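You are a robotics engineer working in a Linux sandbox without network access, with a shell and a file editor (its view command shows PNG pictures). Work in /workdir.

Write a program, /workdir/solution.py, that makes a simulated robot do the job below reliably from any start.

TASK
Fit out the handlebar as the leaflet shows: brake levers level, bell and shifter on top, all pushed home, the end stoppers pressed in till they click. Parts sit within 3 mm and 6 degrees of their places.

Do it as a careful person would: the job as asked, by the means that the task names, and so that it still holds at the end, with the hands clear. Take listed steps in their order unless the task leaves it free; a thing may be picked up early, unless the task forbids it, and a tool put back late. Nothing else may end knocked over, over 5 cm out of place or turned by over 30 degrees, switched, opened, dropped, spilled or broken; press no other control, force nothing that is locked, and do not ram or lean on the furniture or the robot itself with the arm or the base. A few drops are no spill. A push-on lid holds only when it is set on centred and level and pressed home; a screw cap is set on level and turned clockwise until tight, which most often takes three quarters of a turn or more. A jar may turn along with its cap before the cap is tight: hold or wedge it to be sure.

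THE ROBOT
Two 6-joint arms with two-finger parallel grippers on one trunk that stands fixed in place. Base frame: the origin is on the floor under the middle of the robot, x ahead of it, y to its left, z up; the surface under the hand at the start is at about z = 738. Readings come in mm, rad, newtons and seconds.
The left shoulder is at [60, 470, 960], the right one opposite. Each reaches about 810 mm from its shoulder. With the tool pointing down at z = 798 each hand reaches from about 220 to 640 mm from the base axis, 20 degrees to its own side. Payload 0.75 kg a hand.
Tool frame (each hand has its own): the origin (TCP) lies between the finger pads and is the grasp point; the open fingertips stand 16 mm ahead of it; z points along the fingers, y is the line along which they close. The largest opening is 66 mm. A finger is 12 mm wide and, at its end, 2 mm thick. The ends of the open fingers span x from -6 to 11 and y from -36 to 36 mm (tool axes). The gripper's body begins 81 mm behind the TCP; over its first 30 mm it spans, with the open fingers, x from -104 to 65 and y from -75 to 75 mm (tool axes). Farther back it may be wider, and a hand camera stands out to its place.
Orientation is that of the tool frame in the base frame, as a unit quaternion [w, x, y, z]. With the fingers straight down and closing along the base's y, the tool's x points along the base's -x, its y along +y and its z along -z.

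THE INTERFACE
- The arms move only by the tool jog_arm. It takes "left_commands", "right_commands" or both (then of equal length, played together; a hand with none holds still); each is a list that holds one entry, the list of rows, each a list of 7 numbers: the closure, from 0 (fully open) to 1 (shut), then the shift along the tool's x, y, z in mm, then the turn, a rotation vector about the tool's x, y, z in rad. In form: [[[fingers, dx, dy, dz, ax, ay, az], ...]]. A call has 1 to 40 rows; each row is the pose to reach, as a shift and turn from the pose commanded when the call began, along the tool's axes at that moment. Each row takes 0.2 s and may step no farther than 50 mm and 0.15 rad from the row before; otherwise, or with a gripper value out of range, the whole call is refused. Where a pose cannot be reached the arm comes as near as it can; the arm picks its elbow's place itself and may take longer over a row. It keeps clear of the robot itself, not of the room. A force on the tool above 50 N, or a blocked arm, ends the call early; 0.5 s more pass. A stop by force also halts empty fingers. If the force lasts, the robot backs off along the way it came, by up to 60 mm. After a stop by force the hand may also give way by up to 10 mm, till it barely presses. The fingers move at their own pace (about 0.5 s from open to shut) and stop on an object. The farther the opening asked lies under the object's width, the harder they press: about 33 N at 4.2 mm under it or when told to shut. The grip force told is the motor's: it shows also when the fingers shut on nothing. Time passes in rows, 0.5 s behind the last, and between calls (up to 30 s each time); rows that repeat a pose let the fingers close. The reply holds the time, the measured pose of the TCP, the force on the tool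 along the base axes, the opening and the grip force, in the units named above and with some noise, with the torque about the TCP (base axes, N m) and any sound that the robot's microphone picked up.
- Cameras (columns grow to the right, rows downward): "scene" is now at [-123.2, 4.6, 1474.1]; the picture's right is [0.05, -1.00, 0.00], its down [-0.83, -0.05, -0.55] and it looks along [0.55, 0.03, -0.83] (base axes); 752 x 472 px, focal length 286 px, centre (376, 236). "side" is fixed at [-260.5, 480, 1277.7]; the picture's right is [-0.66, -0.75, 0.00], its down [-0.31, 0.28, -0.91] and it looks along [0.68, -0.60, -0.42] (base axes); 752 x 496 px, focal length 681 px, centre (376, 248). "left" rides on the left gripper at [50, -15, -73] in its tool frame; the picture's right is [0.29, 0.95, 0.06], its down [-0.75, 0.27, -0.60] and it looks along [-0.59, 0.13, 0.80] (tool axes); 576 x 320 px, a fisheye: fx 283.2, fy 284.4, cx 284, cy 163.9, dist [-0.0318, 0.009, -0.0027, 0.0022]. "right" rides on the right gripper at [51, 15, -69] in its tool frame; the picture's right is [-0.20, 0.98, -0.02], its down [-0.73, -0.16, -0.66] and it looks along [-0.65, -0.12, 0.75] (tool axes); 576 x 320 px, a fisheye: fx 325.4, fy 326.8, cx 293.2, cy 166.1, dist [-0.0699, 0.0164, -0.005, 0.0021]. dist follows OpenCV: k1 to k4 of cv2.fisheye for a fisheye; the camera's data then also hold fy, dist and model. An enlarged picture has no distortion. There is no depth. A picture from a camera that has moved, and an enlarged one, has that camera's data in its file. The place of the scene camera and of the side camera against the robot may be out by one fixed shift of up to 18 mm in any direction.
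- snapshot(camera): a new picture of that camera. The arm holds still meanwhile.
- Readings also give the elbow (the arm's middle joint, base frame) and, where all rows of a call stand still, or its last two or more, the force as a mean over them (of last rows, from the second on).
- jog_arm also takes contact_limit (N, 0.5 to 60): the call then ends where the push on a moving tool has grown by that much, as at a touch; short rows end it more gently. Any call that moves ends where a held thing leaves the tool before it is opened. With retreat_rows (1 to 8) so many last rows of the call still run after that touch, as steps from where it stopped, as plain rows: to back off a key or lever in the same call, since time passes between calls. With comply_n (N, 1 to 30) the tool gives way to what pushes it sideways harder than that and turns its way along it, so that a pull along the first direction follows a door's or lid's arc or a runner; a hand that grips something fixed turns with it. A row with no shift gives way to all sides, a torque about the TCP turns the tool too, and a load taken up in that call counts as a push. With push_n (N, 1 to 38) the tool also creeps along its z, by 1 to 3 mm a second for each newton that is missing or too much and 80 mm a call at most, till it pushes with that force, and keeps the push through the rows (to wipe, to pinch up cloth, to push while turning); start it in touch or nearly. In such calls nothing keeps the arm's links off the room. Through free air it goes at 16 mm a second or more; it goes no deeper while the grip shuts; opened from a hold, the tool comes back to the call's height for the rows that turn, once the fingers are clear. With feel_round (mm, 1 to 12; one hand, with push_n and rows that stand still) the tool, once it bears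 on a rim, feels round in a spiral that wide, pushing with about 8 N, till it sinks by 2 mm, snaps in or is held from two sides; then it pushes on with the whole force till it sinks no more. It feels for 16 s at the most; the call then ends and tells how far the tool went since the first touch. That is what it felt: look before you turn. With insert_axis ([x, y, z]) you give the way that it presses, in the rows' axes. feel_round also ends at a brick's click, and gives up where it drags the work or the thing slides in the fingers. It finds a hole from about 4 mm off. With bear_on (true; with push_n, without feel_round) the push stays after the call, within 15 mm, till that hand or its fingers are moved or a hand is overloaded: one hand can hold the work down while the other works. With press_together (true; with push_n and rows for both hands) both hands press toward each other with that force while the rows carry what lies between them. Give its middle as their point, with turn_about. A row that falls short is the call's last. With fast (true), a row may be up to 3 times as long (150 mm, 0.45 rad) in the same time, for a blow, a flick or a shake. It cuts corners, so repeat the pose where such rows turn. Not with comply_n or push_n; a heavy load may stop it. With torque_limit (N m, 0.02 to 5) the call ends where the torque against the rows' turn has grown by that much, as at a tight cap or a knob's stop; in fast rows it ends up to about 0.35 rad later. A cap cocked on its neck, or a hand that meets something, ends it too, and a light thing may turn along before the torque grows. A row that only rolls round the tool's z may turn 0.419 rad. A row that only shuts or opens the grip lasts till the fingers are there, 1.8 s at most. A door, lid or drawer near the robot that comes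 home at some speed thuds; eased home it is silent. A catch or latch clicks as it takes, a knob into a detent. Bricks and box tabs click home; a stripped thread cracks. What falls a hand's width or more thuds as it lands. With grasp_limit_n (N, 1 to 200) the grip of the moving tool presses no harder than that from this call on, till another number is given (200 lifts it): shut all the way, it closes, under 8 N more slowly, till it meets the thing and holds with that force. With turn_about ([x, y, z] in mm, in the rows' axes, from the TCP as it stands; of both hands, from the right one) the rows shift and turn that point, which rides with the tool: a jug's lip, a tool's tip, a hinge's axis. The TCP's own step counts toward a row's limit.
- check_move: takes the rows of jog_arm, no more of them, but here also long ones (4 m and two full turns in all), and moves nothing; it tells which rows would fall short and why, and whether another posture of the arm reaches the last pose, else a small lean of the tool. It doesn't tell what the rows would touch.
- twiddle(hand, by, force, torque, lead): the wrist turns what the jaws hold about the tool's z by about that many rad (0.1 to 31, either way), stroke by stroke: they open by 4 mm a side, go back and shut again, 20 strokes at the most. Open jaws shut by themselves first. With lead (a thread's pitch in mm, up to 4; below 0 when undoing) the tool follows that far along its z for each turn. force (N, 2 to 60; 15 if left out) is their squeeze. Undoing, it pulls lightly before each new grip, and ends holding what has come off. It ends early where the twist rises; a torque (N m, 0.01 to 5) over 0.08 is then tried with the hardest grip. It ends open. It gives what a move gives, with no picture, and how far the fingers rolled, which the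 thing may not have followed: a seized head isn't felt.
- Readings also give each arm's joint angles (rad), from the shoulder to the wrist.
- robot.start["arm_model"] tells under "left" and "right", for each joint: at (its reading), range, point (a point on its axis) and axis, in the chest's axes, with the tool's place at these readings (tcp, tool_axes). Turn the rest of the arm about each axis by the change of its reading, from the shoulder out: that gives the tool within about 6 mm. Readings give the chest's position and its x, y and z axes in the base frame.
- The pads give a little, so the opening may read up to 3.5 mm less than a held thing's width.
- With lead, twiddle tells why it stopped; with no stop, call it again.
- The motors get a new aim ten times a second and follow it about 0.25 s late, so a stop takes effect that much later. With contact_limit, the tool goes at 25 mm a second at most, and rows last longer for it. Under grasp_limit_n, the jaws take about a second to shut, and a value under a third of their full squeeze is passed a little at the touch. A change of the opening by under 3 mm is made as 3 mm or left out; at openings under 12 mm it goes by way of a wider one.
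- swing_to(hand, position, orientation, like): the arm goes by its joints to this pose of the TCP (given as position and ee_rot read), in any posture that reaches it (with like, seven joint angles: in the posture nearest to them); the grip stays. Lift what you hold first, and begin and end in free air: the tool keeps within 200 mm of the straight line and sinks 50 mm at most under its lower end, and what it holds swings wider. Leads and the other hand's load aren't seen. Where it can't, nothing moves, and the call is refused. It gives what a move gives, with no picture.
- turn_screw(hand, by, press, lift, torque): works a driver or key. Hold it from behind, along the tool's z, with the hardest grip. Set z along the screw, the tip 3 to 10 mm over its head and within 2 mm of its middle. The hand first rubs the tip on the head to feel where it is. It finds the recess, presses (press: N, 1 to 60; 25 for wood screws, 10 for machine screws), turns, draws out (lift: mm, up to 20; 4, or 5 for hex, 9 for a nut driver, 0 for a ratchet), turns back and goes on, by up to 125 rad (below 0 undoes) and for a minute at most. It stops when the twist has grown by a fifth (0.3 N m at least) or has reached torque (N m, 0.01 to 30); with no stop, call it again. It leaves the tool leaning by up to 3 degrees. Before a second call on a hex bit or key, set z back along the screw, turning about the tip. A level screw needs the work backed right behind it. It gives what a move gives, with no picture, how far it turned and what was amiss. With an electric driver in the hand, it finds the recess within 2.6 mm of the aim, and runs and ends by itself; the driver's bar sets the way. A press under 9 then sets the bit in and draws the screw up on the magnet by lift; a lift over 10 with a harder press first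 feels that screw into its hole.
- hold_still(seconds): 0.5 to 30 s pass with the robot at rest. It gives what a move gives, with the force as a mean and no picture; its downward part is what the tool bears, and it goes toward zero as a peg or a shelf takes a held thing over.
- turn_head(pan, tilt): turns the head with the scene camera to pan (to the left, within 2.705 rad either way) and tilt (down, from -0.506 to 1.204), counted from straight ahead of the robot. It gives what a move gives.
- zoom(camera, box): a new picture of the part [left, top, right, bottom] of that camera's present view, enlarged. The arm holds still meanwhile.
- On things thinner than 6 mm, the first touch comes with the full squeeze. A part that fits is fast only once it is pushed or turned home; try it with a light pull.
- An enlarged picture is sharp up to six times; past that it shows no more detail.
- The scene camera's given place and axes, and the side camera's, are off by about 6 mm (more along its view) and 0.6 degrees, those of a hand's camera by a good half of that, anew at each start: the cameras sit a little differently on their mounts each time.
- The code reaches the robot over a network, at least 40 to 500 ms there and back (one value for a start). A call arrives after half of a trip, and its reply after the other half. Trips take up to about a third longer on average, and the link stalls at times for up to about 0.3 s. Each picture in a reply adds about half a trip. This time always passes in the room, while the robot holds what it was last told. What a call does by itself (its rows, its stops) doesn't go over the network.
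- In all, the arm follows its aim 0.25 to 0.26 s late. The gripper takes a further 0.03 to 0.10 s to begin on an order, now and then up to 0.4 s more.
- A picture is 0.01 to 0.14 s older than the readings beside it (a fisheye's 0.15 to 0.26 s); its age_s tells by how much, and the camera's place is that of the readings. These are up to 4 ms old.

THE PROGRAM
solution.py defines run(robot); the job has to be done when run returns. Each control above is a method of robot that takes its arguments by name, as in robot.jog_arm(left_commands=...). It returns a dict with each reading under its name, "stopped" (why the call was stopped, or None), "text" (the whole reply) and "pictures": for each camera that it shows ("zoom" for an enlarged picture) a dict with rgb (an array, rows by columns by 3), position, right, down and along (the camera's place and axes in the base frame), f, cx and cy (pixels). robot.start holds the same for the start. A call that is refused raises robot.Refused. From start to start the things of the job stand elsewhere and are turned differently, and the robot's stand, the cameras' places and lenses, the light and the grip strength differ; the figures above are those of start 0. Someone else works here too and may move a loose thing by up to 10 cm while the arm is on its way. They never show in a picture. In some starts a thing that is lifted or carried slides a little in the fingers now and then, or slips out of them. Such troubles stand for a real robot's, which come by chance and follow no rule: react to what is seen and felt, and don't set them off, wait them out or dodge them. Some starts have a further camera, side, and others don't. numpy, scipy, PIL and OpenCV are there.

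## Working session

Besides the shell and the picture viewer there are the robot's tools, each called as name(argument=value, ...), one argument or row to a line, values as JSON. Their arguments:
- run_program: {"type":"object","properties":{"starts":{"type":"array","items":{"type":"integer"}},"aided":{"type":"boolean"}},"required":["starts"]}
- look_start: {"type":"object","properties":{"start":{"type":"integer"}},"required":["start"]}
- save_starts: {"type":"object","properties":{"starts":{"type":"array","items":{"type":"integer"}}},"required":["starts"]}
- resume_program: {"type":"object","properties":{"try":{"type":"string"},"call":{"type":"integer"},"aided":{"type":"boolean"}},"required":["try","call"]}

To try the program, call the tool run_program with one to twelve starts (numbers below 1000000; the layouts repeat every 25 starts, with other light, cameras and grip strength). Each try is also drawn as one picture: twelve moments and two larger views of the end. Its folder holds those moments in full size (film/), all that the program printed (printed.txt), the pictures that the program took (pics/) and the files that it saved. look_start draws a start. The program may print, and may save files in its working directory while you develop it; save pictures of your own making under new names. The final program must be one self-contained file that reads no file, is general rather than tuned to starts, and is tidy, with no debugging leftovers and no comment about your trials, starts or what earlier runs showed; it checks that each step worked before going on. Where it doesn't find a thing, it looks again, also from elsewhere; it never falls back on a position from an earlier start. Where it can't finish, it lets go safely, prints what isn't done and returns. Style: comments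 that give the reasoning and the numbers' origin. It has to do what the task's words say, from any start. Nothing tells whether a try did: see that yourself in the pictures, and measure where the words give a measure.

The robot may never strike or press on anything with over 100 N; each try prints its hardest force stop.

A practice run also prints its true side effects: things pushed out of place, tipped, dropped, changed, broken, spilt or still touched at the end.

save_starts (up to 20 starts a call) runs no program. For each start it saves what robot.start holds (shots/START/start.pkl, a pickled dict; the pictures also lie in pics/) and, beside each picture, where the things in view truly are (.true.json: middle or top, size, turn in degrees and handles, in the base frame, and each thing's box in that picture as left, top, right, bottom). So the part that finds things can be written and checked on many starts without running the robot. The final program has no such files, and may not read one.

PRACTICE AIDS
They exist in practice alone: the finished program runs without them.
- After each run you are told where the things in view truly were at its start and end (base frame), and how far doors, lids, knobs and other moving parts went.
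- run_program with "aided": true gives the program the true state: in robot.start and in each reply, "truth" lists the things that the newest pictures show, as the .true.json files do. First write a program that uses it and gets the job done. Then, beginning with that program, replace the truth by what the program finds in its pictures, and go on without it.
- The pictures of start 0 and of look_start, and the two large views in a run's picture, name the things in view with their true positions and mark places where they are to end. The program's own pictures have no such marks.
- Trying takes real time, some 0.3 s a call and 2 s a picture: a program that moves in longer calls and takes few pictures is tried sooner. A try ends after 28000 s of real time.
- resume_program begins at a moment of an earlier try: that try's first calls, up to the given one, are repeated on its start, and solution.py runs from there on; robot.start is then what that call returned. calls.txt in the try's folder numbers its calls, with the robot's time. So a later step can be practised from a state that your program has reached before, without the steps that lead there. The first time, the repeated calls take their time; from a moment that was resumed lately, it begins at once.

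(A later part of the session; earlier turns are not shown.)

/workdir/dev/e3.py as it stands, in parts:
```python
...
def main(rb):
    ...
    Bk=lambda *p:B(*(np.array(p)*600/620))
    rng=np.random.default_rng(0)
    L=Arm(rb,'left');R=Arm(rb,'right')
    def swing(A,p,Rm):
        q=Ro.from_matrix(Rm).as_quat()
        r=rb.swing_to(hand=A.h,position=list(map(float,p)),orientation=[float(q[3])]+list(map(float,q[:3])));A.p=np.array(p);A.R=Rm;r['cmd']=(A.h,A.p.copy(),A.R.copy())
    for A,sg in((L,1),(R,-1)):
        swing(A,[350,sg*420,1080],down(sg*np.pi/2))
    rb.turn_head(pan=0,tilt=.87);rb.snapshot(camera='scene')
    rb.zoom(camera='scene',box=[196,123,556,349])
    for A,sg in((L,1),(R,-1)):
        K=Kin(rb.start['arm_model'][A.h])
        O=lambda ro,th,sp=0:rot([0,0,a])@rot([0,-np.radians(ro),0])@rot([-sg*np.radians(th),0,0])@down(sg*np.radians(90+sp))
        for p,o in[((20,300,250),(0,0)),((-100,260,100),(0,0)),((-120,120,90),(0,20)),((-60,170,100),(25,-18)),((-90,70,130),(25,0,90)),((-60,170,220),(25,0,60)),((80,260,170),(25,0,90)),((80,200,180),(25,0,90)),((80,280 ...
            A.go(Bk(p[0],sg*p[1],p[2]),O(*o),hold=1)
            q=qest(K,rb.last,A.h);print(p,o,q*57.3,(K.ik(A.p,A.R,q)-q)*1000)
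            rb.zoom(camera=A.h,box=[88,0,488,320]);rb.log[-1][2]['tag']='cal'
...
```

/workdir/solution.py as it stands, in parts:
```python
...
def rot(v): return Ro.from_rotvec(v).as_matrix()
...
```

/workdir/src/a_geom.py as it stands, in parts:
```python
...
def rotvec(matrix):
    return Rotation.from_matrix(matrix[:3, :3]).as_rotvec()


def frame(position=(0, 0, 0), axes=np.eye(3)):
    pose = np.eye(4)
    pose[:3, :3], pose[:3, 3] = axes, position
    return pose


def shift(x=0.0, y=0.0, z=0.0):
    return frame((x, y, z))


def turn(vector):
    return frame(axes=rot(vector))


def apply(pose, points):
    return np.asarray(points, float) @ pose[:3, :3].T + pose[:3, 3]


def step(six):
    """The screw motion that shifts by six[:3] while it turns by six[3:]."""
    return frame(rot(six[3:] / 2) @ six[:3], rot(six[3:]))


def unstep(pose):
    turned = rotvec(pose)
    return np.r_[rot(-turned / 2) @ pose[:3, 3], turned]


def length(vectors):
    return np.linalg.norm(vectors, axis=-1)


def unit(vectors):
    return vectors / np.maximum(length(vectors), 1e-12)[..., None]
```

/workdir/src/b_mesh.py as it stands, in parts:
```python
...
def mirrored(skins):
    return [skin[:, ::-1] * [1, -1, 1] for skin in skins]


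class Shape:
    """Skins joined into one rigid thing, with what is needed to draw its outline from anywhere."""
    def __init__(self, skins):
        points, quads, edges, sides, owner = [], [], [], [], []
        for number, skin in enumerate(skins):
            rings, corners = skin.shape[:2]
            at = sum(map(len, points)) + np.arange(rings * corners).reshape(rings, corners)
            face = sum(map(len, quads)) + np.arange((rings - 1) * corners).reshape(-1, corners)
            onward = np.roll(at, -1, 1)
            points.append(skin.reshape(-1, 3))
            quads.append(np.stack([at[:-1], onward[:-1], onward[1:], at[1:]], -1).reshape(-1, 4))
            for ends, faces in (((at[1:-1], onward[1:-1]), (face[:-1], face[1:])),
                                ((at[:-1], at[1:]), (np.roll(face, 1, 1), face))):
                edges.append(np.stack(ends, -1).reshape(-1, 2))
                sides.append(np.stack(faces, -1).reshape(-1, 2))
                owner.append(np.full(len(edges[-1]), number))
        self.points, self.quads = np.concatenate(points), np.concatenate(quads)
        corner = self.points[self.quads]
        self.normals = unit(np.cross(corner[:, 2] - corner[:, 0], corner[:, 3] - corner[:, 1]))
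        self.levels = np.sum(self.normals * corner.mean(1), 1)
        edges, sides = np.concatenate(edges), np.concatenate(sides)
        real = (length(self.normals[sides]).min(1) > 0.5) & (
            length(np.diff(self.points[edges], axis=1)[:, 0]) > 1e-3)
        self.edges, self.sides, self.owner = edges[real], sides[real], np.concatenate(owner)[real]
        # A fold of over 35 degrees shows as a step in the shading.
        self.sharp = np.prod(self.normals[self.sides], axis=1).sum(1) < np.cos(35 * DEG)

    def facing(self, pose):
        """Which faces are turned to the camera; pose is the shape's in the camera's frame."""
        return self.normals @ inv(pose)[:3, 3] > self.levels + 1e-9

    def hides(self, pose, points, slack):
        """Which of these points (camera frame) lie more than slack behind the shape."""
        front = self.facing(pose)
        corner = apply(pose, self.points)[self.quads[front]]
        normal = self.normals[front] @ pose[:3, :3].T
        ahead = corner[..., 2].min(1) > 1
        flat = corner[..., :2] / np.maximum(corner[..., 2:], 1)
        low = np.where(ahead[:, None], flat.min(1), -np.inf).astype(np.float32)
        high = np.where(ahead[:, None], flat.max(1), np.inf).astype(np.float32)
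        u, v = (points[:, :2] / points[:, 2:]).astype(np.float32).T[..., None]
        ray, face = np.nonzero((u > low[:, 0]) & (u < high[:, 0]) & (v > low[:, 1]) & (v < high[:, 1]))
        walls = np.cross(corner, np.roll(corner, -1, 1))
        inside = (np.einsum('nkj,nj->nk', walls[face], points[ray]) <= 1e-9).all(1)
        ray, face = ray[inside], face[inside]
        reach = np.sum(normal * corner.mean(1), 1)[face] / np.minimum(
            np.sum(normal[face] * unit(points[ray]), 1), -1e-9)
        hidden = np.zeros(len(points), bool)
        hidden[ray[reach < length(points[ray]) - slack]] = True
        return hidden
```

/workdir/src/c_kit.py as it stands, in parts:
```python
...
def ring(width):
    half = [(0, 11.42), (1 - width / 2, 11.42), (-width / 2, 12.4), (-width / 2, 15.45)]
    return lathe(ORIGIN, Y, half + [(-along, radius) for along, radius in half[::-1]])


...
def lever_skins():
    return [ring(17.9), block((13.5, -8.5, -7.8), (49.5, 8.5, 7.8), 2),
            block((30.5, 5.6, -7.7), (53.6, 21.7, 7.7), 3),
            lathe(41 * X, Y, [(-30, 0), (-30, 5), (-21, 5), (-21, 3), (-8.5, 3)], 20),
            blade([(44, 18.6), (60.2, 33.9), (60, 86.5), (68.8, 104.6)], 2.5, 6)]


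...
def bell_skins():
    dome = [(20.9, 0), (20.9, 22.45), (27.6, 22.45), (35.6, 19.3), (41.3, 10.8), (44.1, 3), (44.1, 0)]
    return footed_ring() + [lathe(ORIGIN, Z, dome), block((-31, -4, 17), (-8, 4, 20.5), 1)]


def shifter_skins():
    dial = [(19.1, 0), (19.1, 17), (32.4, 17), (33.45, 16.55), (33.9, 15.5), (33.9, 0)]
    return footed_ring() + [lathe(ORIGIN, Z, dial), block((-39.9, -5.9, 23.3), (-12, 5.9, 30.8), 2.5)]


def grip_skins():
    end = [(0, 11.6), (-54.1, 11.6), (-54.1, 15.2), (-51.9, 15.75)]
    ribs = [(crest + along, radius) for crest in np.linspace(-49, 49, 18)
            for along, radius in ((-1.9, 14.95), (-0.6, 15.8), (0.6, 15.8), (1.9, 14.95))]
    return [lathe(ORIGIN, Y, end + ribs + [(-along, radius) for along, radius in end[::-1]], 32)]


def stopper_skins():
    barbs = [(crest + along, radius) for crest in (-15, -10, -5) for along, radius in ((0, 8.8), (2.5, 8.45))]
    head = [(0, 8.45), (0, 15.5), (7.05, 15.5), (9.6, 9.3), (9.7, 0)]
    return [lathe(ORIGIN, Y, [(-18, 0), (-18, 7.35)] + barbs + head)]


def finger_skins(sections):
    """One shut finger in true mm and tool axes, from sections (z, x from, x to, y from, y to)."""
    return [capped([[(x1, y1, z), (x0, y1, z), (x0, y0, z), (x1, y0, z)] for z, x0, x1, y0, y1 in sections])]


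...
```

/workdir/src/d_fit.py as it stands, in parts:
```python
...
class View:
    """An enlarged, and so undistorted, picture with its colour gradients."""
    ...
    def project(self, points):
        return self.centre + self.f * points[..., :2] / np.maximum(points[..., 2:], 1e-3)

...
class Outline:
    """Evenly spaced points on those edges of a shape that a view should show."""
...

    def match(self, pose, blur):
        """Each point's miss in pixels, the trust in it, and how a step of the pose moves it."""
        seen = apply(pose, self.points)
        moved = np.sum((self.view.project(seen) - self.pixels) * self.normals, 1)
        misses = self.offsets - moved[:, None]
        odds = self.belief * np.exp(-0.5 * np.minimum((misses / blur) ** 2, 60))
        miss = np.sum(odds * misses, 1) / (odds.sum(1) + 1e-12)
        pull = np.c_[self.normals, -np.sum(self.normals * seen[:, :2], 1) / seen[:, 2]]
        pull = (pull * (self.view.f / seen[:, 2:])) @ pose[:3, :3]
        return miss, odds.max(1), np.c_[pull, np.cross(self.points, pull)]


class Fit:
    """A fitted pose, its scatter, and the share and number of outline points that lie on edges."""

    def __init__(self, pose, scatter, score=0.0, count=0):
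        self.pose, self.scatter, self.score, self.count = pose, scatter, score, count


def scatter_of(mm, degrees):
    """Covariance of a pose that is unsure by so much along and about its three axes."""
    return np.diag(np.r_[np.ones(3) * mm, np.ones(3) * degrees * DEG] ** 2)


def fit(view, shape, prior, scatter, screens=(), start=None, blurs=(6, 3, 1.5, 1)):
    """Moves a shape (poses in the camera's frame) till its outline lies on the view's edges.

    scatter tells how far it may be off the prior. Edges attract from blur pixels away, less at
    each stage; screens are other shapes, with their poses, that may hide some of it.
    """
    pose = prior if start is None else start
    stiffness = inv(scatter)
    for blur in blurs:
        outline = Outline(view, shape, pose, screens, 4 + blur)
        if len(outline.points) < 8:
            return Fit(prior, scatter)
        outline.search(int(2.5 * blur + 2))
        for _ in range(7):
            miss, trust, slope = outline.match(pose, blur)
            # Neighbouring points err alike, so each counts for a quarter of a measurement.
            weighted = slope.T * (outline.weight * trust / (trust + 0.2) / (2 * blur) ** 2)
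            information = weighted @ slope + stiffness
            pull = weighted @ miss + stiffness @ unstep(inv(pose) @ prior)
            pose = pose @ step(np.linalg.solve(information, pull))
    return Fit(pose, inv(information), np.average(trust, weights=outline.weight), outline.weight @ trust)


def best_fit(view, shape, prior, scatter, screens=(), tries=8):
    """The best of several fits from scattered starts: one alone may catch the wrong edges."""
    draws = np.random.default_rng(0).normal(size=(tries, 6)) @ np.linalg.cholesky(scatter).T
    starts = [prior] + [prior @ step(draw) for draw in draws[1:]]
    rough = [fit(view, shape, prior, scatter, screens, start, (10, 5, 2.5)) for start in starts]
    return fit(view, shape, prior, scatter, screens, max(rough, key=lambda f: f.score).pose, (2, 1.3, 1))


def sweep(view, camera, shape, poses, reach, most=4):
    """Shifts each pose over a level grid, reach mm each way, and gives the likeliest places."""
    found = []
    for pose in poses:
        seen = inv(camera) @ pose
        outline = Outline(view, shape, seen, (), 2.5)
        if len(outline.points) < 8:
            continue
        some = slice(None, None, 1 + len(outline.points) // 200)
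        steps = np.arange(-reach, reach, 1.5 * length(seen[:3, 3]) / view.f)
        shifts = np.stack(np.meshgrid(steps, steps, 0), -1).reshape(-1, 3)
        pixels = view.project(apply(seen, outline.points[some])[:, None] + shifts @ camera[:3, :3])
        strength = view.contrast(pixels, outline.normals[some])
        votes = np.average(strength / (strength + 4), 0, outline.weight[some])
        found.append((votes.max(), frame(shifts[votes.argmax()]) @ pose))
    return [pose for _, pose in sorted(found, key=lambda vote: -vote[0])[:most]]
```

```bash
cd /workdir && cat > src/e_arm.py <<'E'


# -------------------------------------------------------------------- arms

JOINTS = [0, 1, 3, 4, 5, 6]             # the readings' third joint is a dummy
JOINT_AXES = (Z, Y, Y, Z, Y, Z)
FINGERTIPS = shift(1.9, 0, 16)          # the point between the fingers' ends, from the TCP
WIDEST = 66.0
# What stands between an arm's readings and the hand's true place in the kit. REST is whatever
# the others leave unexplained, about half a millimetre; it holds only near where it was seen.
ZEROS, SAG, MOUNT, KIT, REST, SIZE = (*(slice(k, k + 6) for k in range(0, 30, 6)), 30)
REST_SCATTER = scatter_of(0.5, 0.2)
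STIFFNESS = np.array([43, 120, 200, 78, 37, 10.4]) * 1e3


def picture_pose(picture):
    axes = np.transpose([picture['right'], picture['down'], picture['along']])
    return frame(picture['position'], Rotation.from_matrix(axes).as_matrix())


def scaled(pose, factor):
    return frame(pose[:3, 3] * factor, pose[:3, :3])


def blend(first, second, share):
    turned = first[:3, :3] @ rot(share * rotvec(inv(first) @ second))
    return frame(first[:3, 3] + share * (second[:3, 3] - first[:3, 3]), turned)


class Arm:
    """One arm, steered by where its fingertips truly are in the kit's frame.

    Two things are learnt as it works: from its camera, how the true pose differs from the
    readings; from the readings, how far each joint stays behind its command.
    """

    def __init__(self, robot, name, side):
        self.robot, self.name, self.side = robot, name, side
        start = robot.start
        model = start['arm_model'][name]
        points = np.array(model['point'] + [model['tcp']])[[1, 3, 5, 7]]
        self.shoulder = points[0] + start['chest position']
        self.links = length(np.diff(points, axis=0))
        self.read(start)
        self.aim, self.opening = self.q, WIDEST
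        senses = np.sign(np.sum(self.chain(self.q)[1][3:].T * np.array(model['axis'])[JOINTS], 1))
        travel = np.array(model['range'])[JOINTS].T - np.array(model['at'])[JOINTS]
        self.low, self.high = np.sort(self.q + senses * travel, axis=0)
        self.lens = start['pictures'][name]
        self.bracket = inv(self.reading) @ picture_pose(self.lens)
        self.kit = np.eye(4)
        self.errors = np.zeros(31)
        self.errors[SAG], self.errors[SIZE] = [0, 0, 0.003, 0.004, 0, 0], 0.96
        self.doubt = np.diag(np.r_[0.015, 0.015, 0.02, 0.05, 0.04, 0.06, 0, 0.0015, 0.002, 0.004, 0.006, 0,
                                   3.5, 3.5, 3.5, 0.007, 0.007, 0.007, 18, 18, 18, 0.004, 0.004, 0.015,
                                   np.sqrt(np.diag(REST_SCATTER)), 0.03] ** 2)
        # A joint comes to rest droop plus or minus play (rad) short of its command.
        self.lags = np.array([[0, -25, -6, 0, 0, 0], [3, 20, 5, 4, 4, 5.5]]).T / 1e3
        self.lag_doubt = np.array([np.diag([0.005, 0.25 * play]) ** 2 for play in self.lags[:, 1]])

    # Kinematics. Joint angles count from an arm that points straight up.

    def chain(self, q):
        """The TCP's pose in the base frame, and its Jacobian."""
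        pose, places, axes = frame(self.shoulder), [], []
        upper, fore, hand = self.links
        for angle, axis, link in zip(q, JOINT_AXES, (0, upper, fore, 0, hand, 0)):
            places.append(pose[:3, 3])
            axes.append(pose[:3, :3] @ axis)
            pose = pose @ turn(angle * axis) @ shift(z=link)
        return pose, np.c_[np.cross(axes, pose[:3, 3] - places), axes].T

    def angles(self, pose):
        """The joint angles for a pose of the TCP; beyond its reach the elbow is straight."""
        upper, fore, hand = self.links
        wrist = apply(pose, -hand * Z) - self.shoulder
        bend = np.arccos(np.clip((wrist @ wrist - upper ** 2 - fore ** 2) / (2 * upper * fore), -1, 1))
        lean = np.arccos(unit(wrist)[2]) - np.arctan2(fore * np.sin(bend), upper + fore * np.cos(bend))
        heading = np.arctan2(wrist[1], wrist[0])
        rest = rot(-(lean + bend) * Y) @ rot(-heading * Z) @ pose[:3, :3]
        return np.array([heading, lean, bend, np.arctan2(rest[1, 2], rest[0, 2]),
                         np.arccos(np.clip(rest[2, 2], -1, 1)), np.arctan2(rest[2, 1], -rest[2, 0])])

    def bending(self, q, errors):
        """True less read angles: wrong zeros, and sag by the lever of the hand's weight."""
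        pose, jacobian = self.chain(q)
        levers = (jacobian[:3].T + np.cross(jacobian[3:].T, -130 * pose[:3, 2]))[:, 2] / -100
        return errors[ZEROS] + errors[SAG] * levers

    def place(self, on_tool, q, errors):
        tool = self.chain(q + self.bending(q, errors))[0] @ step(errors[REST])
        return scaled(inv(self.kit @ step(errors[KIT])) @ tool @ on_tool, 1 / errors[SIZE])

    def hand(self, q=None):
        return self.place(FINGERTIPS, self.q if q is None else q, self.errors)

    def camera(self, errors=None):
        errors = self.errors if errors is None else errors
        return self.place(self.bracket @ step(errors[MOUNT]), self.q, errors)

    def solve(self, hand):
        """The readings at which the hand truly has this pose."""
        tips = self.kit @ step(self.errors[KIT]) @ scaled(hand, self.errors[SIZE])
        q = self.angles(tips @ inv(step(self.errors[REST]) @ FINGERTIPS))
        return q - self.bending(q, self.errors)

    def ease(self, hand):
        """1 for a pose well clear of joint stops and of a straight elbow or wrist, 0 at any of them."""
        q = self.solve(hand)
        return min(1, q[2] / 0.9, q[4] / 0.5, min((q - self.low).min(), (self.high - q).min()) / 0.15)

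    # Moving.

    def read(self, reply):
        w, *xyz = reply[self.name + '_ee_rot']
        self.reading = frame(reply[self.name + '_position'], Rotation.from_quat([*xyz, w]).as_matrix())
        self.q = self.angles(self.reading)
        self.width = reply[self.name + '_grip_width']
        self.reply = reply

    def follow(self, reply):
        before = self.reading
        self.read(reply)
        moved = unstep(inv(before) @ self.reading)
        fading = np.ones(31)
        fading[REST] = kept = np.exp(-length(moved[:3]) / 150 - length(moved[3:]) / 0.6)
        self.errors *= fading
        self.doubt *= np.outer(fading, fading)
        self.doubt[REST, REST] += (1 - kept ** 2) * REST_SCATTER

    def swing(self, pose):
        """Goes through free air to a pose of the TCP in the base frame, which also resets the command."""
        x, y, z, w = Rotation.from_matrix(pose[:3, :3]).as_quat().tolist()
        self.follow(self.robot.swing_to(hand=self.name, position=pose[:3, 3].tolist(), orientation=[w, x, y, z]))
        self.aim = self.angles(pose)

    def lag_terms(self, q, ways):
        """The shoulder's droop and friction grow with the reach; the other joints' stay."""
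        load = np.ones(6)
        load[1] = length((self.chain(q)[0][:3, 3] - self.shoulder)[:2]) / 500
        return np.c_[load, load * ways]

    def send(self, aims, **options):
        """Plays joint commands as rows; gives the reason if the robot stopped them."""
        fine = [self.aim]
        for aim in aims:
            last = fine[-1]
            hop = unstep(inv(self.chain(last)[0]) @ self.chain(aim)[0])
            count = 1 + int(max(length(hop[:3]) / 44, length(hop[3:]) / 0.13, abs(aim - last).max() / 0.2))
            fine += list(np.linspace(last, aim, count + 1)[1:])
        for first in range(1, len(fine), 40):
            batch = fine[first:first + 40]
            moves = [inv(self.chain(self.aim)[0]) @ self.chain(aim)[0] for aim in batch]
            rows = [np.r_[1 - self.opening / WIDEST, move[:3, 3], rotvec(move)].tolist() for move in moves]
            self.follow(self.robot.jog_arm(**{self.name + '_commands': [rows]}, **options))
            self.aim = batch[-1]
            if self.reply['stopped']:
                self.aim = self.q
                return self.reply['stopped']
        return None

    def play(self, path, force=None, free=True, rest=2):
        """Leads the joints through a list of postures, each command ahead by that joint's lag.

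        force (N, kit axes, one for all postures or one each) is added through the joints' springs.
        In free air the miss at the end corrects the lags.
        """
        forces = np.broadcast_to(ORIGIN if force is None else force, (len(path), 3)) @ self.kit[:3, :3].T
        aims, last = [], self.q
        for q, push in zip(path, forces):
            terms = self.lag_terms(q, np.clip((q - last) / 0.001, -1, 1))
            lag = np.sum(terms * self.lags, 1) + self.chain(q)[1][:3].T @ push / STIFFNESS
            aims += [q + lag] if aims else [last + lag, q + lag]
            last = q
        stopped = self.send(aims + rest * aims[-1:])
        if free and not stopped:
            for joint in np.flatnonzero(abs(terms[:, 1]) >= terms[:, 0]):
                doubt = self.lag_doubt[joint] + np.diag([0.0012, 0.0002]) ** 2
                gain = doubt @ terms[joint] / (terms[joint] @ doubt @ terms[joint] + 0.0025 ** 2)
                self.lags[joint] += gain * np.clip(last[joint] - self.q[joint], -0.02, 0.02)
                self.lag_doubt[joint] = doubt - np.outer(gain, terms[joint] @ doubt)
        return stopped

    def line(self, start, goal, stride):
        hop = unstep(inv(start) @ goal)
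        count = 1 + int(max(length(hop[:3]) / stride, length(hop[3:]) / 0.1))
        return [self.solve(blend(start, goal, (k + 1) / count)) for k in range(count)]

    def move(self, goal, stride=15, **how):
        return self.play(self.line(self.hand(), goal, stride), **how)

    def travel(self, *goals):
        """Long moves: the fingertips go straight, and the wrist turns joint by joint, never flipping."""
        path, start = [self.q], self.hand()
        for goal in goals:
            first, last = path[-1], self.solve(goal)
            count = 1 + int(max(length((goal - start)[:3, 3]) / 35, abs(last - first).max() / 0.1))
            for share in np.arange(1, count + 1) / count:
                turned = self.hand(first + share * (last - first))[:3, :3]
                path.append(self.solve(frame(blend(start, goal, share)[:3, 3], turned)))
            start = goal
        return self.play(path[1:])

    def settle(self, goal, within=0.7):
        for _ in range(6):
            if length((self.hand() - goal)[:3, 3]) < within:
                return True
            self.move(goal)
        return False

    def fingers(self, opening, **options):
        self.opening = opening
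        return self.send([self.aim] * 3, **options)

    # Seeing.

    def finger_screens(self):
        """The fingers and their poses in the camera's frame, shrunk or grown to the kit's measure."""
        tool = np.diag([1 / self.errors[SIZE]] * 3 + [1]) @ inv(self.bracket @ step(self.errors[MOUNT]))
        return [(finger, tool @ shift(y=way * self.width / 2)) for way, finger in FINGERS.items()]

    def view(self, target, angle):
        """A picture that reaches angle (rad) to all sides of a point in the kit."""
        x, y, z = apply(inv(self.camera()), target)
        bent = self.lens['f'] * np.arctan2(np.hypot(x, y), z) / max(np.hypot(x, y), 1e-6)
        size = np.array(self.lens['rgb'].shape[1::-1])
        half = np.minimum(self.lens['f'] * angle, size / 2)
        middle = np.clip([self.lens['cx'] + bent * x, self.lens['cy'] + bent * y], half, size - half)
        box = np.r_[middle - half, middle + half].round().tolist()
        return View(self.robot.zoom(camera=self.name, box=box)['pictures']['zoom'])

    def learn(self, view, shape, expected, screens, least):
        """Fits a shape whose pose in the camera is expected(errors), and corrects the errors by it."""
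        def slopes(errors):
            back = inv(expected(errors))
            return np.transpose([unstep(back @ expected(errors + nudge)) * 1e4 for nudge in np.eye(31) / 1e4])

        slope = slopes(self.errors)
        scatter = slope @ self.doubt @ slope.T + scatter_of(0.05, 0.02)
        found = best_fit(view, shape, expected(self.errors), scatter, screens)
        if found.score < least:
            return False
        change = np.zeros(31)
        for _ in range(3):
            gain = self.doubt @ slope.T @ inv(slope @ self.doubt @ slope.T + scatter_of(0.05, 0.02))
            change = gain @ (unstep(inv(expected(self.errors + change)) @ found.pose) + slope @ change)
            remains = np.eye(31) - gain @ slope
            slope = slopes(self.errors + change)
        self.errors += change
        self.doubt = remains @ self.doubt @ remains.T + gain @ (found.scatter + scatter_of(0.05, 0.02)) @ gain.T
        return True

    def learn_bracket(self, view):
        """The open fingers in the picture tell how the camera truly sits on the hand."""
        tip = [skin[1:] + self.width / 2 * Y for skin in finger_skins(FINGER_TIP)]
        return self.learn(view, Shape(tip + mirrored(tip)),
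                          lambda errors: inv(self.bracket @ step(errors[MOUNT])), (), 0.35)
E
python - <<'E'
s=open('/workdir/src/d_fit.py').read()
a=s.index('def best_fit');b=s.index('def sweep')
s=s[:a]+'''def best_fit(view, shape, prior, scatter, screens=()):
    """The best of several fits, the more the less sure the prior is: one may catch wrong edges."""
    outline = Outline(view, shape, prior, screens, 10)
    if len(outline.points) < 8:
        return Fit(prior, scatter)
    slope = outline.slopes(prior)
    tries = int(min(2 + np.mean(np.sum(slope @ scatter * slope, 1)) / 15, 30))
    draws = np.random.default_rng(0).normal(size=(tries, 6)) @ np.linalg.cholesky(scatter).T
    rough = [fit(view, shape, prior, scatter, screens, prior @ step(draw), (10, 5, 2.5)) for draw in draws]
    rough.append(fit(view, shape, prior, scatter, screens, prior, (4, 2.5)))
    return fit(view, shape, prior, scatter, screens, max(rough, key=lambda f: f.score).pose, (2, 1.3, 1))


'''+s[b:]
a=s.index('    def match(');b=s.index('class Fit')
s=s[:a]+'''    def match(self, pose, blur):
        """Each point's miss in pixels, and the trust in it."""
        moved = np.sum((self.view.project(apply(pose, self.points)) - self.pixels) * self.normals, 1)
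        misses = self.offsets - moved[:, None]
        odds = self.belief * np.exp(-0.5 * np.minimum((misses / blur) ** 2, 60))
        return np.sum(odds * misses, 1) / (odds.sum(1) + 1e-12), odds.max(1)

    def slopes(self, pose):
        """By how many pixels a step of the pose moves each point along its normal."""
        seen = apply(pose, self.points)
        pull = np.c_[self.normals, -np.sum(self.normals * seen[:, :2], 1) / seen[:, 2]]
        pull = (pull * (self.view.f / seen[:, 2:])) @ pose[:3, :3]
        return np.c_[pull, np.cross(self.points, pull)]


'''+s[b:]
s=s.replace("            miss, trust, slope = outline.match(pose, blur)\n","            (miss, trust), slope = outline.match(pose, blur), outline.slopes(pose)\n")
open('/workdir/src/d_fit.py','w').write(s)
s=open('/workdir/src/b_mesh.py').read()
s=s.replace('''        front = self.facing(pose)
        corner = apply(pose, self.points)[self.quads[front]]
''','''        hidden = np.zeros(len(points), bool)
        near = np.flatnonzero(length(np.cross(unit(points), apply(pose, self.middle))) < 1.1 * self.radius)
        if not len(near):
            return hidden
        points, front = points[near], self.facing(pose)
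        corner = apply(pose, self.points)[self.quads[front]]
''').replace('''        hidden = np.zeros(len(points), bool)
        hidden[ray[reach < length(points[ray]) - slack]] = True
''','''        hidden[near[ray[reach < length(points[ray]) - slack]]] = True
''').replace('''        corner = self.points[self.quads]
''','''        self.middle = (self.points.min(0) + self.points.max(0)) / 2
        self.radius = length(self.points - self.middle).max()
        corner = self.points[self.quads]
''')
open('/workdir/src/b_mesh.py','w').write(s)
E
cat > src/f_job.py <<'E'


# ---------------------------------------------------------------- the job

class Trouble(Exception):
    """A step that did not work."""


def sided(pose, side):
    """A pose on the left half, or its mirror image for side -1."""
    mirror = np.diag([1, side, 1, 1])
    return mirror @ pose @ mirror


def leaning(back, out=0.0, spin=0.0):
    """A left hand that points down with its camera outboard, spun, then leant outboard and back."""
    down = frame(axes=np.transpose([Y, X, -Z]))
    return turn(-back * DEG * Y) @ turn(-out * DEG * X) @ turn(spin * DEG * Z) @ down


class Part:
    """A part of the kit: pose is in the kit's frame, or in the hand's while it is held."""

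    def __init__(self, kind, side, skins, rack, front, home):
        self.kind, self.side = kind, side
        self.name = f"{'left' if side > 0 else 'right'} {kind}"
        self.shape = Shape(skins if side > 0 else mirrored(skins))
        self.pose = sided(rack, side)
        self.front, self.home = front, home
        self.round = kind in ('collar', 'grip', 'stopper')
        self.holder = None

    def on_bar(self, y, back=0.0):
        return frame(BAR + self.side * y * Y) @ turn(-back * DEG * Y)

    def place(self):
        return self.pose if self.holder is None else self.holder.hand() @ self.pose


def leaflet_order():
    lever_rack = frame((-36.7, 165.6, 30.3), rot(np.radians([18.5, 22.5, 0])))
    both = (1, -1)
    return ([Part('lever', side, lever_skins(), lever_rack, 9, 94) for side in both]
            + [Part('bell', 1, bell_skins(), shift(-45, 70, 21.7), 8, 111),
               Part('shifter', -1, shifter_skins(), shift(-45, 70, 21.7), 8, 111)]
            + [Part('collar', side, [ring(9.85)], shift(-120, 120, 26.6), 5, 124) for side in both]
            + [Part('grip', side, grip_skins(), shift(-120, 225, 26.6), 54, 183) for side in both]
            + [Part('stopper', side, stopper_skins(), shift(-120, 50, 26.5), 18, BAR_END) for side in both])


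def upright(pose):
    """The same pose of a round part, rolled about its axis till its z points up."""
    across = unit(np.cross(pose[:3, 1], Z))
    return frame(pose[:3, 3], np.transpose([across, pose[:3, 1], np.cross(across, pose[:3, 1])]))


class Job:
    def __init__(self, robot):
        self.robot = robot
        self.arms = {1: Arm(robot, 'left', 1), -1: Arm(robot, 'right', -1)}
        self.parts = leaflet_order()

    def screens(self, arm, but=None):
        back = inv(arm.camera())
        return arm.finger_screens() + [(part.shape, back @ part.place()) for part in self.parts if part is not but]

    def look(self, arm, target, angle=0.55):
        view = arm.view(target, angle)
        view.located = arm.learn(view, STAND, lambda errors: inv(arm.camera(errors)), self.screens(arm), 0.5)
        return view

    def measure(self, arm, view, part, mm, degrees):
        camera = arm.camera()
        degrees = np.ones(3) * degrees * [1, 0.01 if part.round else 1, 1]
        found = best_fit(view, part.shape, inv(camera) @ part.place(), scatter_of(mm, degrees), self.screens(arm, part))
        if found.score < 0.35:
            return False
        part.pose = camera @ found.pose if part.holder is None else inv(part.holder.hand()) @ camera @ found.pose
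        return True

    def survey(self):
        for side, arm in self.arms.items():
            arm.swing(sided(shift(350, 420, 1080) @ leaning(0), side))
        self.robot.turn_head(pan=0, tilt=0.87)
        picture = self.robot.zoom(camera='scene', box=[126, 79, 626, 393])['pictures']['zoom']
        camera, view = picture_pose(picture), View(picture)
        guesses = [shift(430, y, z) @ turn(yaw * DEG * Z)
                   for y in (-100, 100) for z in (690, 715, 740) for yaw in range(-24, 25, 3)]
        found = max((fit(view, STAND, inv(camera) @ guess, scatter_of(20, (1, 1, 3)))
                     for guess in sweep(View(picture, 160 / picture['f']), camera, STAND, guesses, 105)),
                    key=lambda f: f.score)
        if found.score < 0.5:
            raise Trouble('the handlebar is not to be seen')
        kit = camera @ scaled(found.pose, 0.96)
        for side, arm in self.arms.items():
            arm.kit = frame(kit[:3, 3], rot(rotvec(kit) * Z))

    def calibrate(self, arm):
        for k, pose in enumerate((shift(-20, 300, 250) @ leaning(0), shift(-90, 110, 200) @ leaning(15, 0, 80),
                                  shift(-60, 300, 150) @ leaning(40, -10), shift(-100, 250, 120) @ leaning(0))):
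            arm.travel(sided(pose, arm.side))
            view = self.look(arm, arm.hand()[:3, 3], 0.7)
            if k in (1, 3):
                arm.learn_bracket(view)

    def park(self, arm):
        here = arm.hand()
        arm.travel(shift(z=max(0, 200 - here[2, 3])) @ here, sided(shift(-60, 330, 220) @ leaning(0), arm.side))

    def pick(self, part, grasp, opening):
        arm = self.arms[part.side]
        grasp = sided(grasp, part.side)
        arm.opening = opening
        over = part.pose @ grasp @ shift(z=-45)
        arm.travel(shift(z=40) @ over, over)
        if not self.measure(arm, self.look(arm, part.pose[:3, 3], 0.6), part, (10, 15, 1.5), (2, 2, 9)):
            raise Trouble('not found')
        if part.round:
            part.pose = upright(part.pose)
        arm.move(part.pose @ grasp @ shift(z=-22))
        self.measure(arm, self.look(arm, part.pose[:3, 3]), part, 2, 2)
        arm.move(part.pose @ grasp @ shift(z=-6), 6)
        arm.settle(part.pose @ grasp)
        arm.fingers(0)
        part.pose, part.holder = inv(arm.hand()) @ part.pose, arm
        arm.move(shift(z=45) @ arm.hand(), 9)
        self.measure(arm, self.look(arm, part.place()[:3, 3]), part, 2, 4)

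    def offer(self, part, back=0):
        arm = part.holder
        goal = lambda gap: part.on_bar(BAR_END + part.front + gap, back) @ inv(part.pose)
        here = arm.hand()
        arm.travel(shift(z=140 - here[2, 3]) @ here, shift(-90, 0, 15) @ goal(45), goal(30))
        for gap in (12, 6):
            self.measure(arm, self.look(arm, part.place()[:3, 3]), part, 1, 2)
            arm.move(goal(gap), 4)
        arm.move(goal(3), 2)
        arm.settle(goal(3))
        self.measure(arm, self.look(arm, part.place()[:3, 3]), part, 1, 2)
E
cat > dev/harness.py <<'E'

import pickle, os, sys, time, json, copy
np.set_printoptions(suppress=True,linewidth=200,precision=1)
LOG=[];FITS=[];N=[0]
class Rec:
    def __init__(s,robot):
        s.r=robot; s.start=robot.start; s.Refused=robot.Refused; s.truth=robot.start.get('truth')
    def __getattr__(s,n):
        f=getattr(s.r,n)
        def g(**k):
            N[0]+=1;r=f(**k)
            for p in r.get('pictures',{}).values(): p['n']=N[0]
            LOG.append((N[0],n,k,{a:b for a,b in r.items() if a!='pictures'}))
            if r.get('truth') and n in('zoom','snapshot'): s.truth=r['truth']
            extra=[l for l in r['text'].split('\n') if not l.startswith(('left_','right_','clock','chest','head','left joints','right joints')) and 'times; it has' not in l]
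            if extra or r['stopped']: say('TEXT',n,r['stopped'],extra)
            return r
        return g
def say(*a):
    with open('trace.txt','a') as f: print(N[0],*a,file=f)
_bf=best_fit
def best_fit(view,shape,prior,scatter,screens=()):
    t=time.process_time();f=_bf(view,shape,prior,scatter,screens)
    o=Outline(view,shape,f.pose,screens,4)
    FITS.append((view.picture.get('n'),o.pixels.astype(np.float32),f.score,len(shape.points),f.pose,prior,scatter))
    d=unstep(inv(prior)@f.pose)
    say('  fit',SHAPES.get(len(shape.points),'?'),'%.2f n%d'%(f.score,f.count),d[:3],d[3:]/DEG,'chi %.1f'%np.sqrt(d@inv(scatter)@d),'sd',np.sqrt(np.diag(f.scatter))*np.r_[1,1,1,57,57,57],'%.1fs'%(time.process_time()-t))
    return f
SHAPES={len(p.shape.points):p.kind for p in leaflet_order()};SHAPES[len(STAND.points)]='stand'
_pl=Arm.play
def _play(self,path,*a,**k):
    r=_pl(self,path,*a,**k);g=self.hand(path[-1]);h=self.hand()
    say(self.name[0],sys._getframe(1).f_code.co_name,'at',h[:3,3],'err',(h-g)[:3,3],rotvec(h@inv(g))/DEG,'F',np.round(self.reply[self.name+'_wrist_force']),'w',self.width,'q',np.round(self.q/DEG).astype(int))
    return r
Arm.play=_play
def checkpoint(job,name):
    st=dict(n=N[0],arms={s:{k:v for k,v in a.__dict__.items() if k!='robot'} for s,a in job.arms.items()},
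       parts=[{k:(v.side if isinstance(v,Arm) else v) for k,v in p.__dict__.items() if not isinstance(v,Shape) and not callable(v)} for p in job.parts],
       job={k:v for k,v in job.__dict__.items() if k not in('robot','arms','parts')})
    pickle.dump(st,open(f'cp_{name}.pkl','wb'));say('CHECKPOINT',name)
def restore(rb,path):
    st=pickle.load(open(path,'rb'));N[0]=st['n'];now=rb.start
    rb.start=pickle.load(open('/workdir/shots/0/start.pkl','rb'));job=Job(rb);rb.start=now
    job.__dict__.update(st['job'])
    for s,a in job.arms.items(): a.__dict__.update(st['arms'][s])
    for p,d in zip(job.parts,st['parts']):
        p.pose=d['pose'];p.holder=job.arms.get(d['holder'])
        for k in d:
            if k not in('pose','holder','front','home','kind','name','round'): setattr(p,k,d[k])
    return job
def where(part,t=''):
    d=unstep(inv(part.on_bar(0))@part.place());p=part.place()
    say('PART',part.name,t,p[:3,3]-BAR,'axis',p[[0,2],1]/DEG,'roll %.1f'%(np.arctan2(-p[2,0],p[0,0])/DEG))
def run(robot):
    rb=Rec(robot)
    try: main(rb)
    finally: pickle.dump((LOG,FITS),open('log.pkl','wb'))
E
cat > dev/t1.py <<'E'
def main(rb):
    job=Job(rb);job.survey()
    for a in job.arms.values():
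        job.calibrate(a);say(a.errors[:12]*1e3,a.errors[12:15],a.errors[15:18]*1e3,a.errors[18:21],a.errors[30]*100,a.lags.T*1e3)
    checkpoint(job,'cal')
    p=job.parts[4]
    job.pick(p,leaning(0,15)@shift(z=8),50)
    job.offer(p,15);where(p)
    checkpoint(job,'collar')
    p=job.parts[1]
    job.pick(p,leaning(58,5)@shift(z=6),44)
    job.offer(p,0);where(p)
    checkpoint(job,'lever')
E
cat > mk.sh <<'E'
#!/bin/bash
cd /workdir; cat src/[a-f]*.py dev/harness.py dev/$1.py > solution.py; python -m py_compile solution.py
E
chmod +x mk.sh; ./mk.sh t1
cat > ov.py <<'E'
import sys,pickle,glob,cv2,numpy as np,os
# usage: ov.py run first last [scale cols]
run=sys.argv[1]
if run=='.': run=sorted(glob.glob('/workdir/runs/*'))[-1]
elif not os.path.isdir(run): run=glob.glob('/workdir/runs/'+run+'*')[0]
a,b=int(sys.argv[2]),int(sys.argv[3]);sc=float(sys.argv[4]) if len(sys.argv)>4 else .6;cols=int(sys.argv[5]) if len(sys.argv)>5 else 5
L,F=pickle.load(open(run+'/log.pkl','rb'));ims=[]
files=sorted((int(os.path.basename(f).split('_')[0]),f) for f in glob.glob(run+'/pics/*.png'))
zs=[l[0] for l in L if l[1] in('zoom','snapshot')];files=files[-len(zs):]
for n,(m,f) in zip(zs,files):
    if not a<=n<=b: continue
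    im=cv2.imread(f);im=(255*(im/255.)**.7).astype(np.uint8);im=cv2.resize(im,None,fx=sc,fy=sc,interpolation=cv2.INTER_AREA if sc<1 else cv2.INTER_CUBIC);t=str(n)
    for k,x in enumerate([x for x in F if x[0]==n]):
        t+=' %.2f'%x[2]
        if len(sys.argv)>6: continue
        for u,v in np.round((x[1]+.5)*sc-.5).astype(int): im[v:v+1+(sc>.9),u:u+1+(sc>.9)]=[(0,0,255),(0,255,0),(255,0,255),(255,255,0)][k%4]
    cv2.putText(im,t,(3,14),0,.5,(255,0,255),2);ims.append(im)
h=max(i.shape[0] for i in ims);w=max(i.shape[1] for i in ims);cols=min(cols,len(ims));W=np.zeros((h*((len(ims)+cols-1)//cols),w*cols,3),np.uint8)
for j,i in enumerate(ims): W[h*(j//cols):h*(j//cols)+i.shape[0],w*(j%cols):w*(j%cols)+i.shape[1]]=i
cv2.imwrite('/workdir/v/o.png',W)
E
```

```text
(no output)
```

run_program(
  starts=[9],
  aided=true,
)

```text
start 9: the program ran to its end; ended at 112 s after 67 calls; force stops 0; side effects: grip collar left is still touched; brake lever right is still touched; picture: runs/011_start9/film.png
truly, at the start (base frame, mm): grip collar middle [327.0, 131.0, 784.0], turned 4.0 degrees; handlebar grip middle [320.0, 234.0, 784.0], turned -176.0 degrees; grip collar middle [343.0, -105.0, 784.0], turned 4.0 degrees; handlebar grip middle [350.0, -209.0, 784.0], turned -176.0 degrees; brake lever middle [431.0, 219.0, 788.0], turned 8.0 degrees; bicycle bell middle [400.0, 86.0, 790.0], turned 4.0 degrees; bar end stopper middle [332.0, 57.0, 784.0], turned 4.0 degrees; brake lever middle [458.0, -178.0, 788.0], turned 0.0 degrees; thumb shifter middle [402.0, -52.0, 785.0], turned 4.0 degrees; bar end stopper middle [338.0, -32.0, 784.0], turned 4.0 degrees; handlebar board middle [453.0, 21.0, 762.0], turned -86.0 degrees; handlebar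 stand middle [527.0, 26.0, 833.0], turned -86.0 degrees
truly, at the end (base frame, mm): grip collar middle [530.0, 271.0, 883.0], turned 4.0 degrees; handlebar grip middle [320.0, 234.0, 784.0], turned -176.0 degrees; grip collar middle [345.0, -105.0, 784.0], turned 4.0 degrees; handlebar grip middle [353.0, -208.0, 784.0], turned -176.0 degrees; brake lever middle [432.0, 220.0, 788.0], turned 8.0 degrees; bicycle bell middle [401.0, 87.0, 790.0], turned 4.0 degrees; bar end stopper middle [333.0, 58.0, 784.0], turned 4.0 degrees; brake lever middle [596.0, -253.0, 879.0], turned 4.0 degrees; thumb shifter middle [404.0, -51.0, 785.0], turned 4.0 degrees; bar end stopper middle [340.0, -32.0, 784.0], turned 4.0 degrees; rusty bearing middle [673.0, 242.0, 770.0], turned 94.0 degrees; scrap tray middle [681.0, 347.0, 759.0], turned -86.0 degrees; handlebar stand middle [528.0, 27.0, 833.0], turned -86.0 degrees; yellow cycling jersey middle [586.0, -475.0, 781.0], its own corners (two of the hem, then the upper outer ends) [[615.0, -533.0, 748.0], [565.0, -486.0, 748.0], [590.0, -369.0, 748.0], [624.0, -448.0, 747.0]], the middle of its top edge [607.0, -458.0, 823.0], 17% lying open; handlebar board middle [455.0, 22.0, 762.0], turned -86.0 degrees; handlebar leaflet middle [819.0, -39.0, 875.0], turned -69.0 degrees
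```

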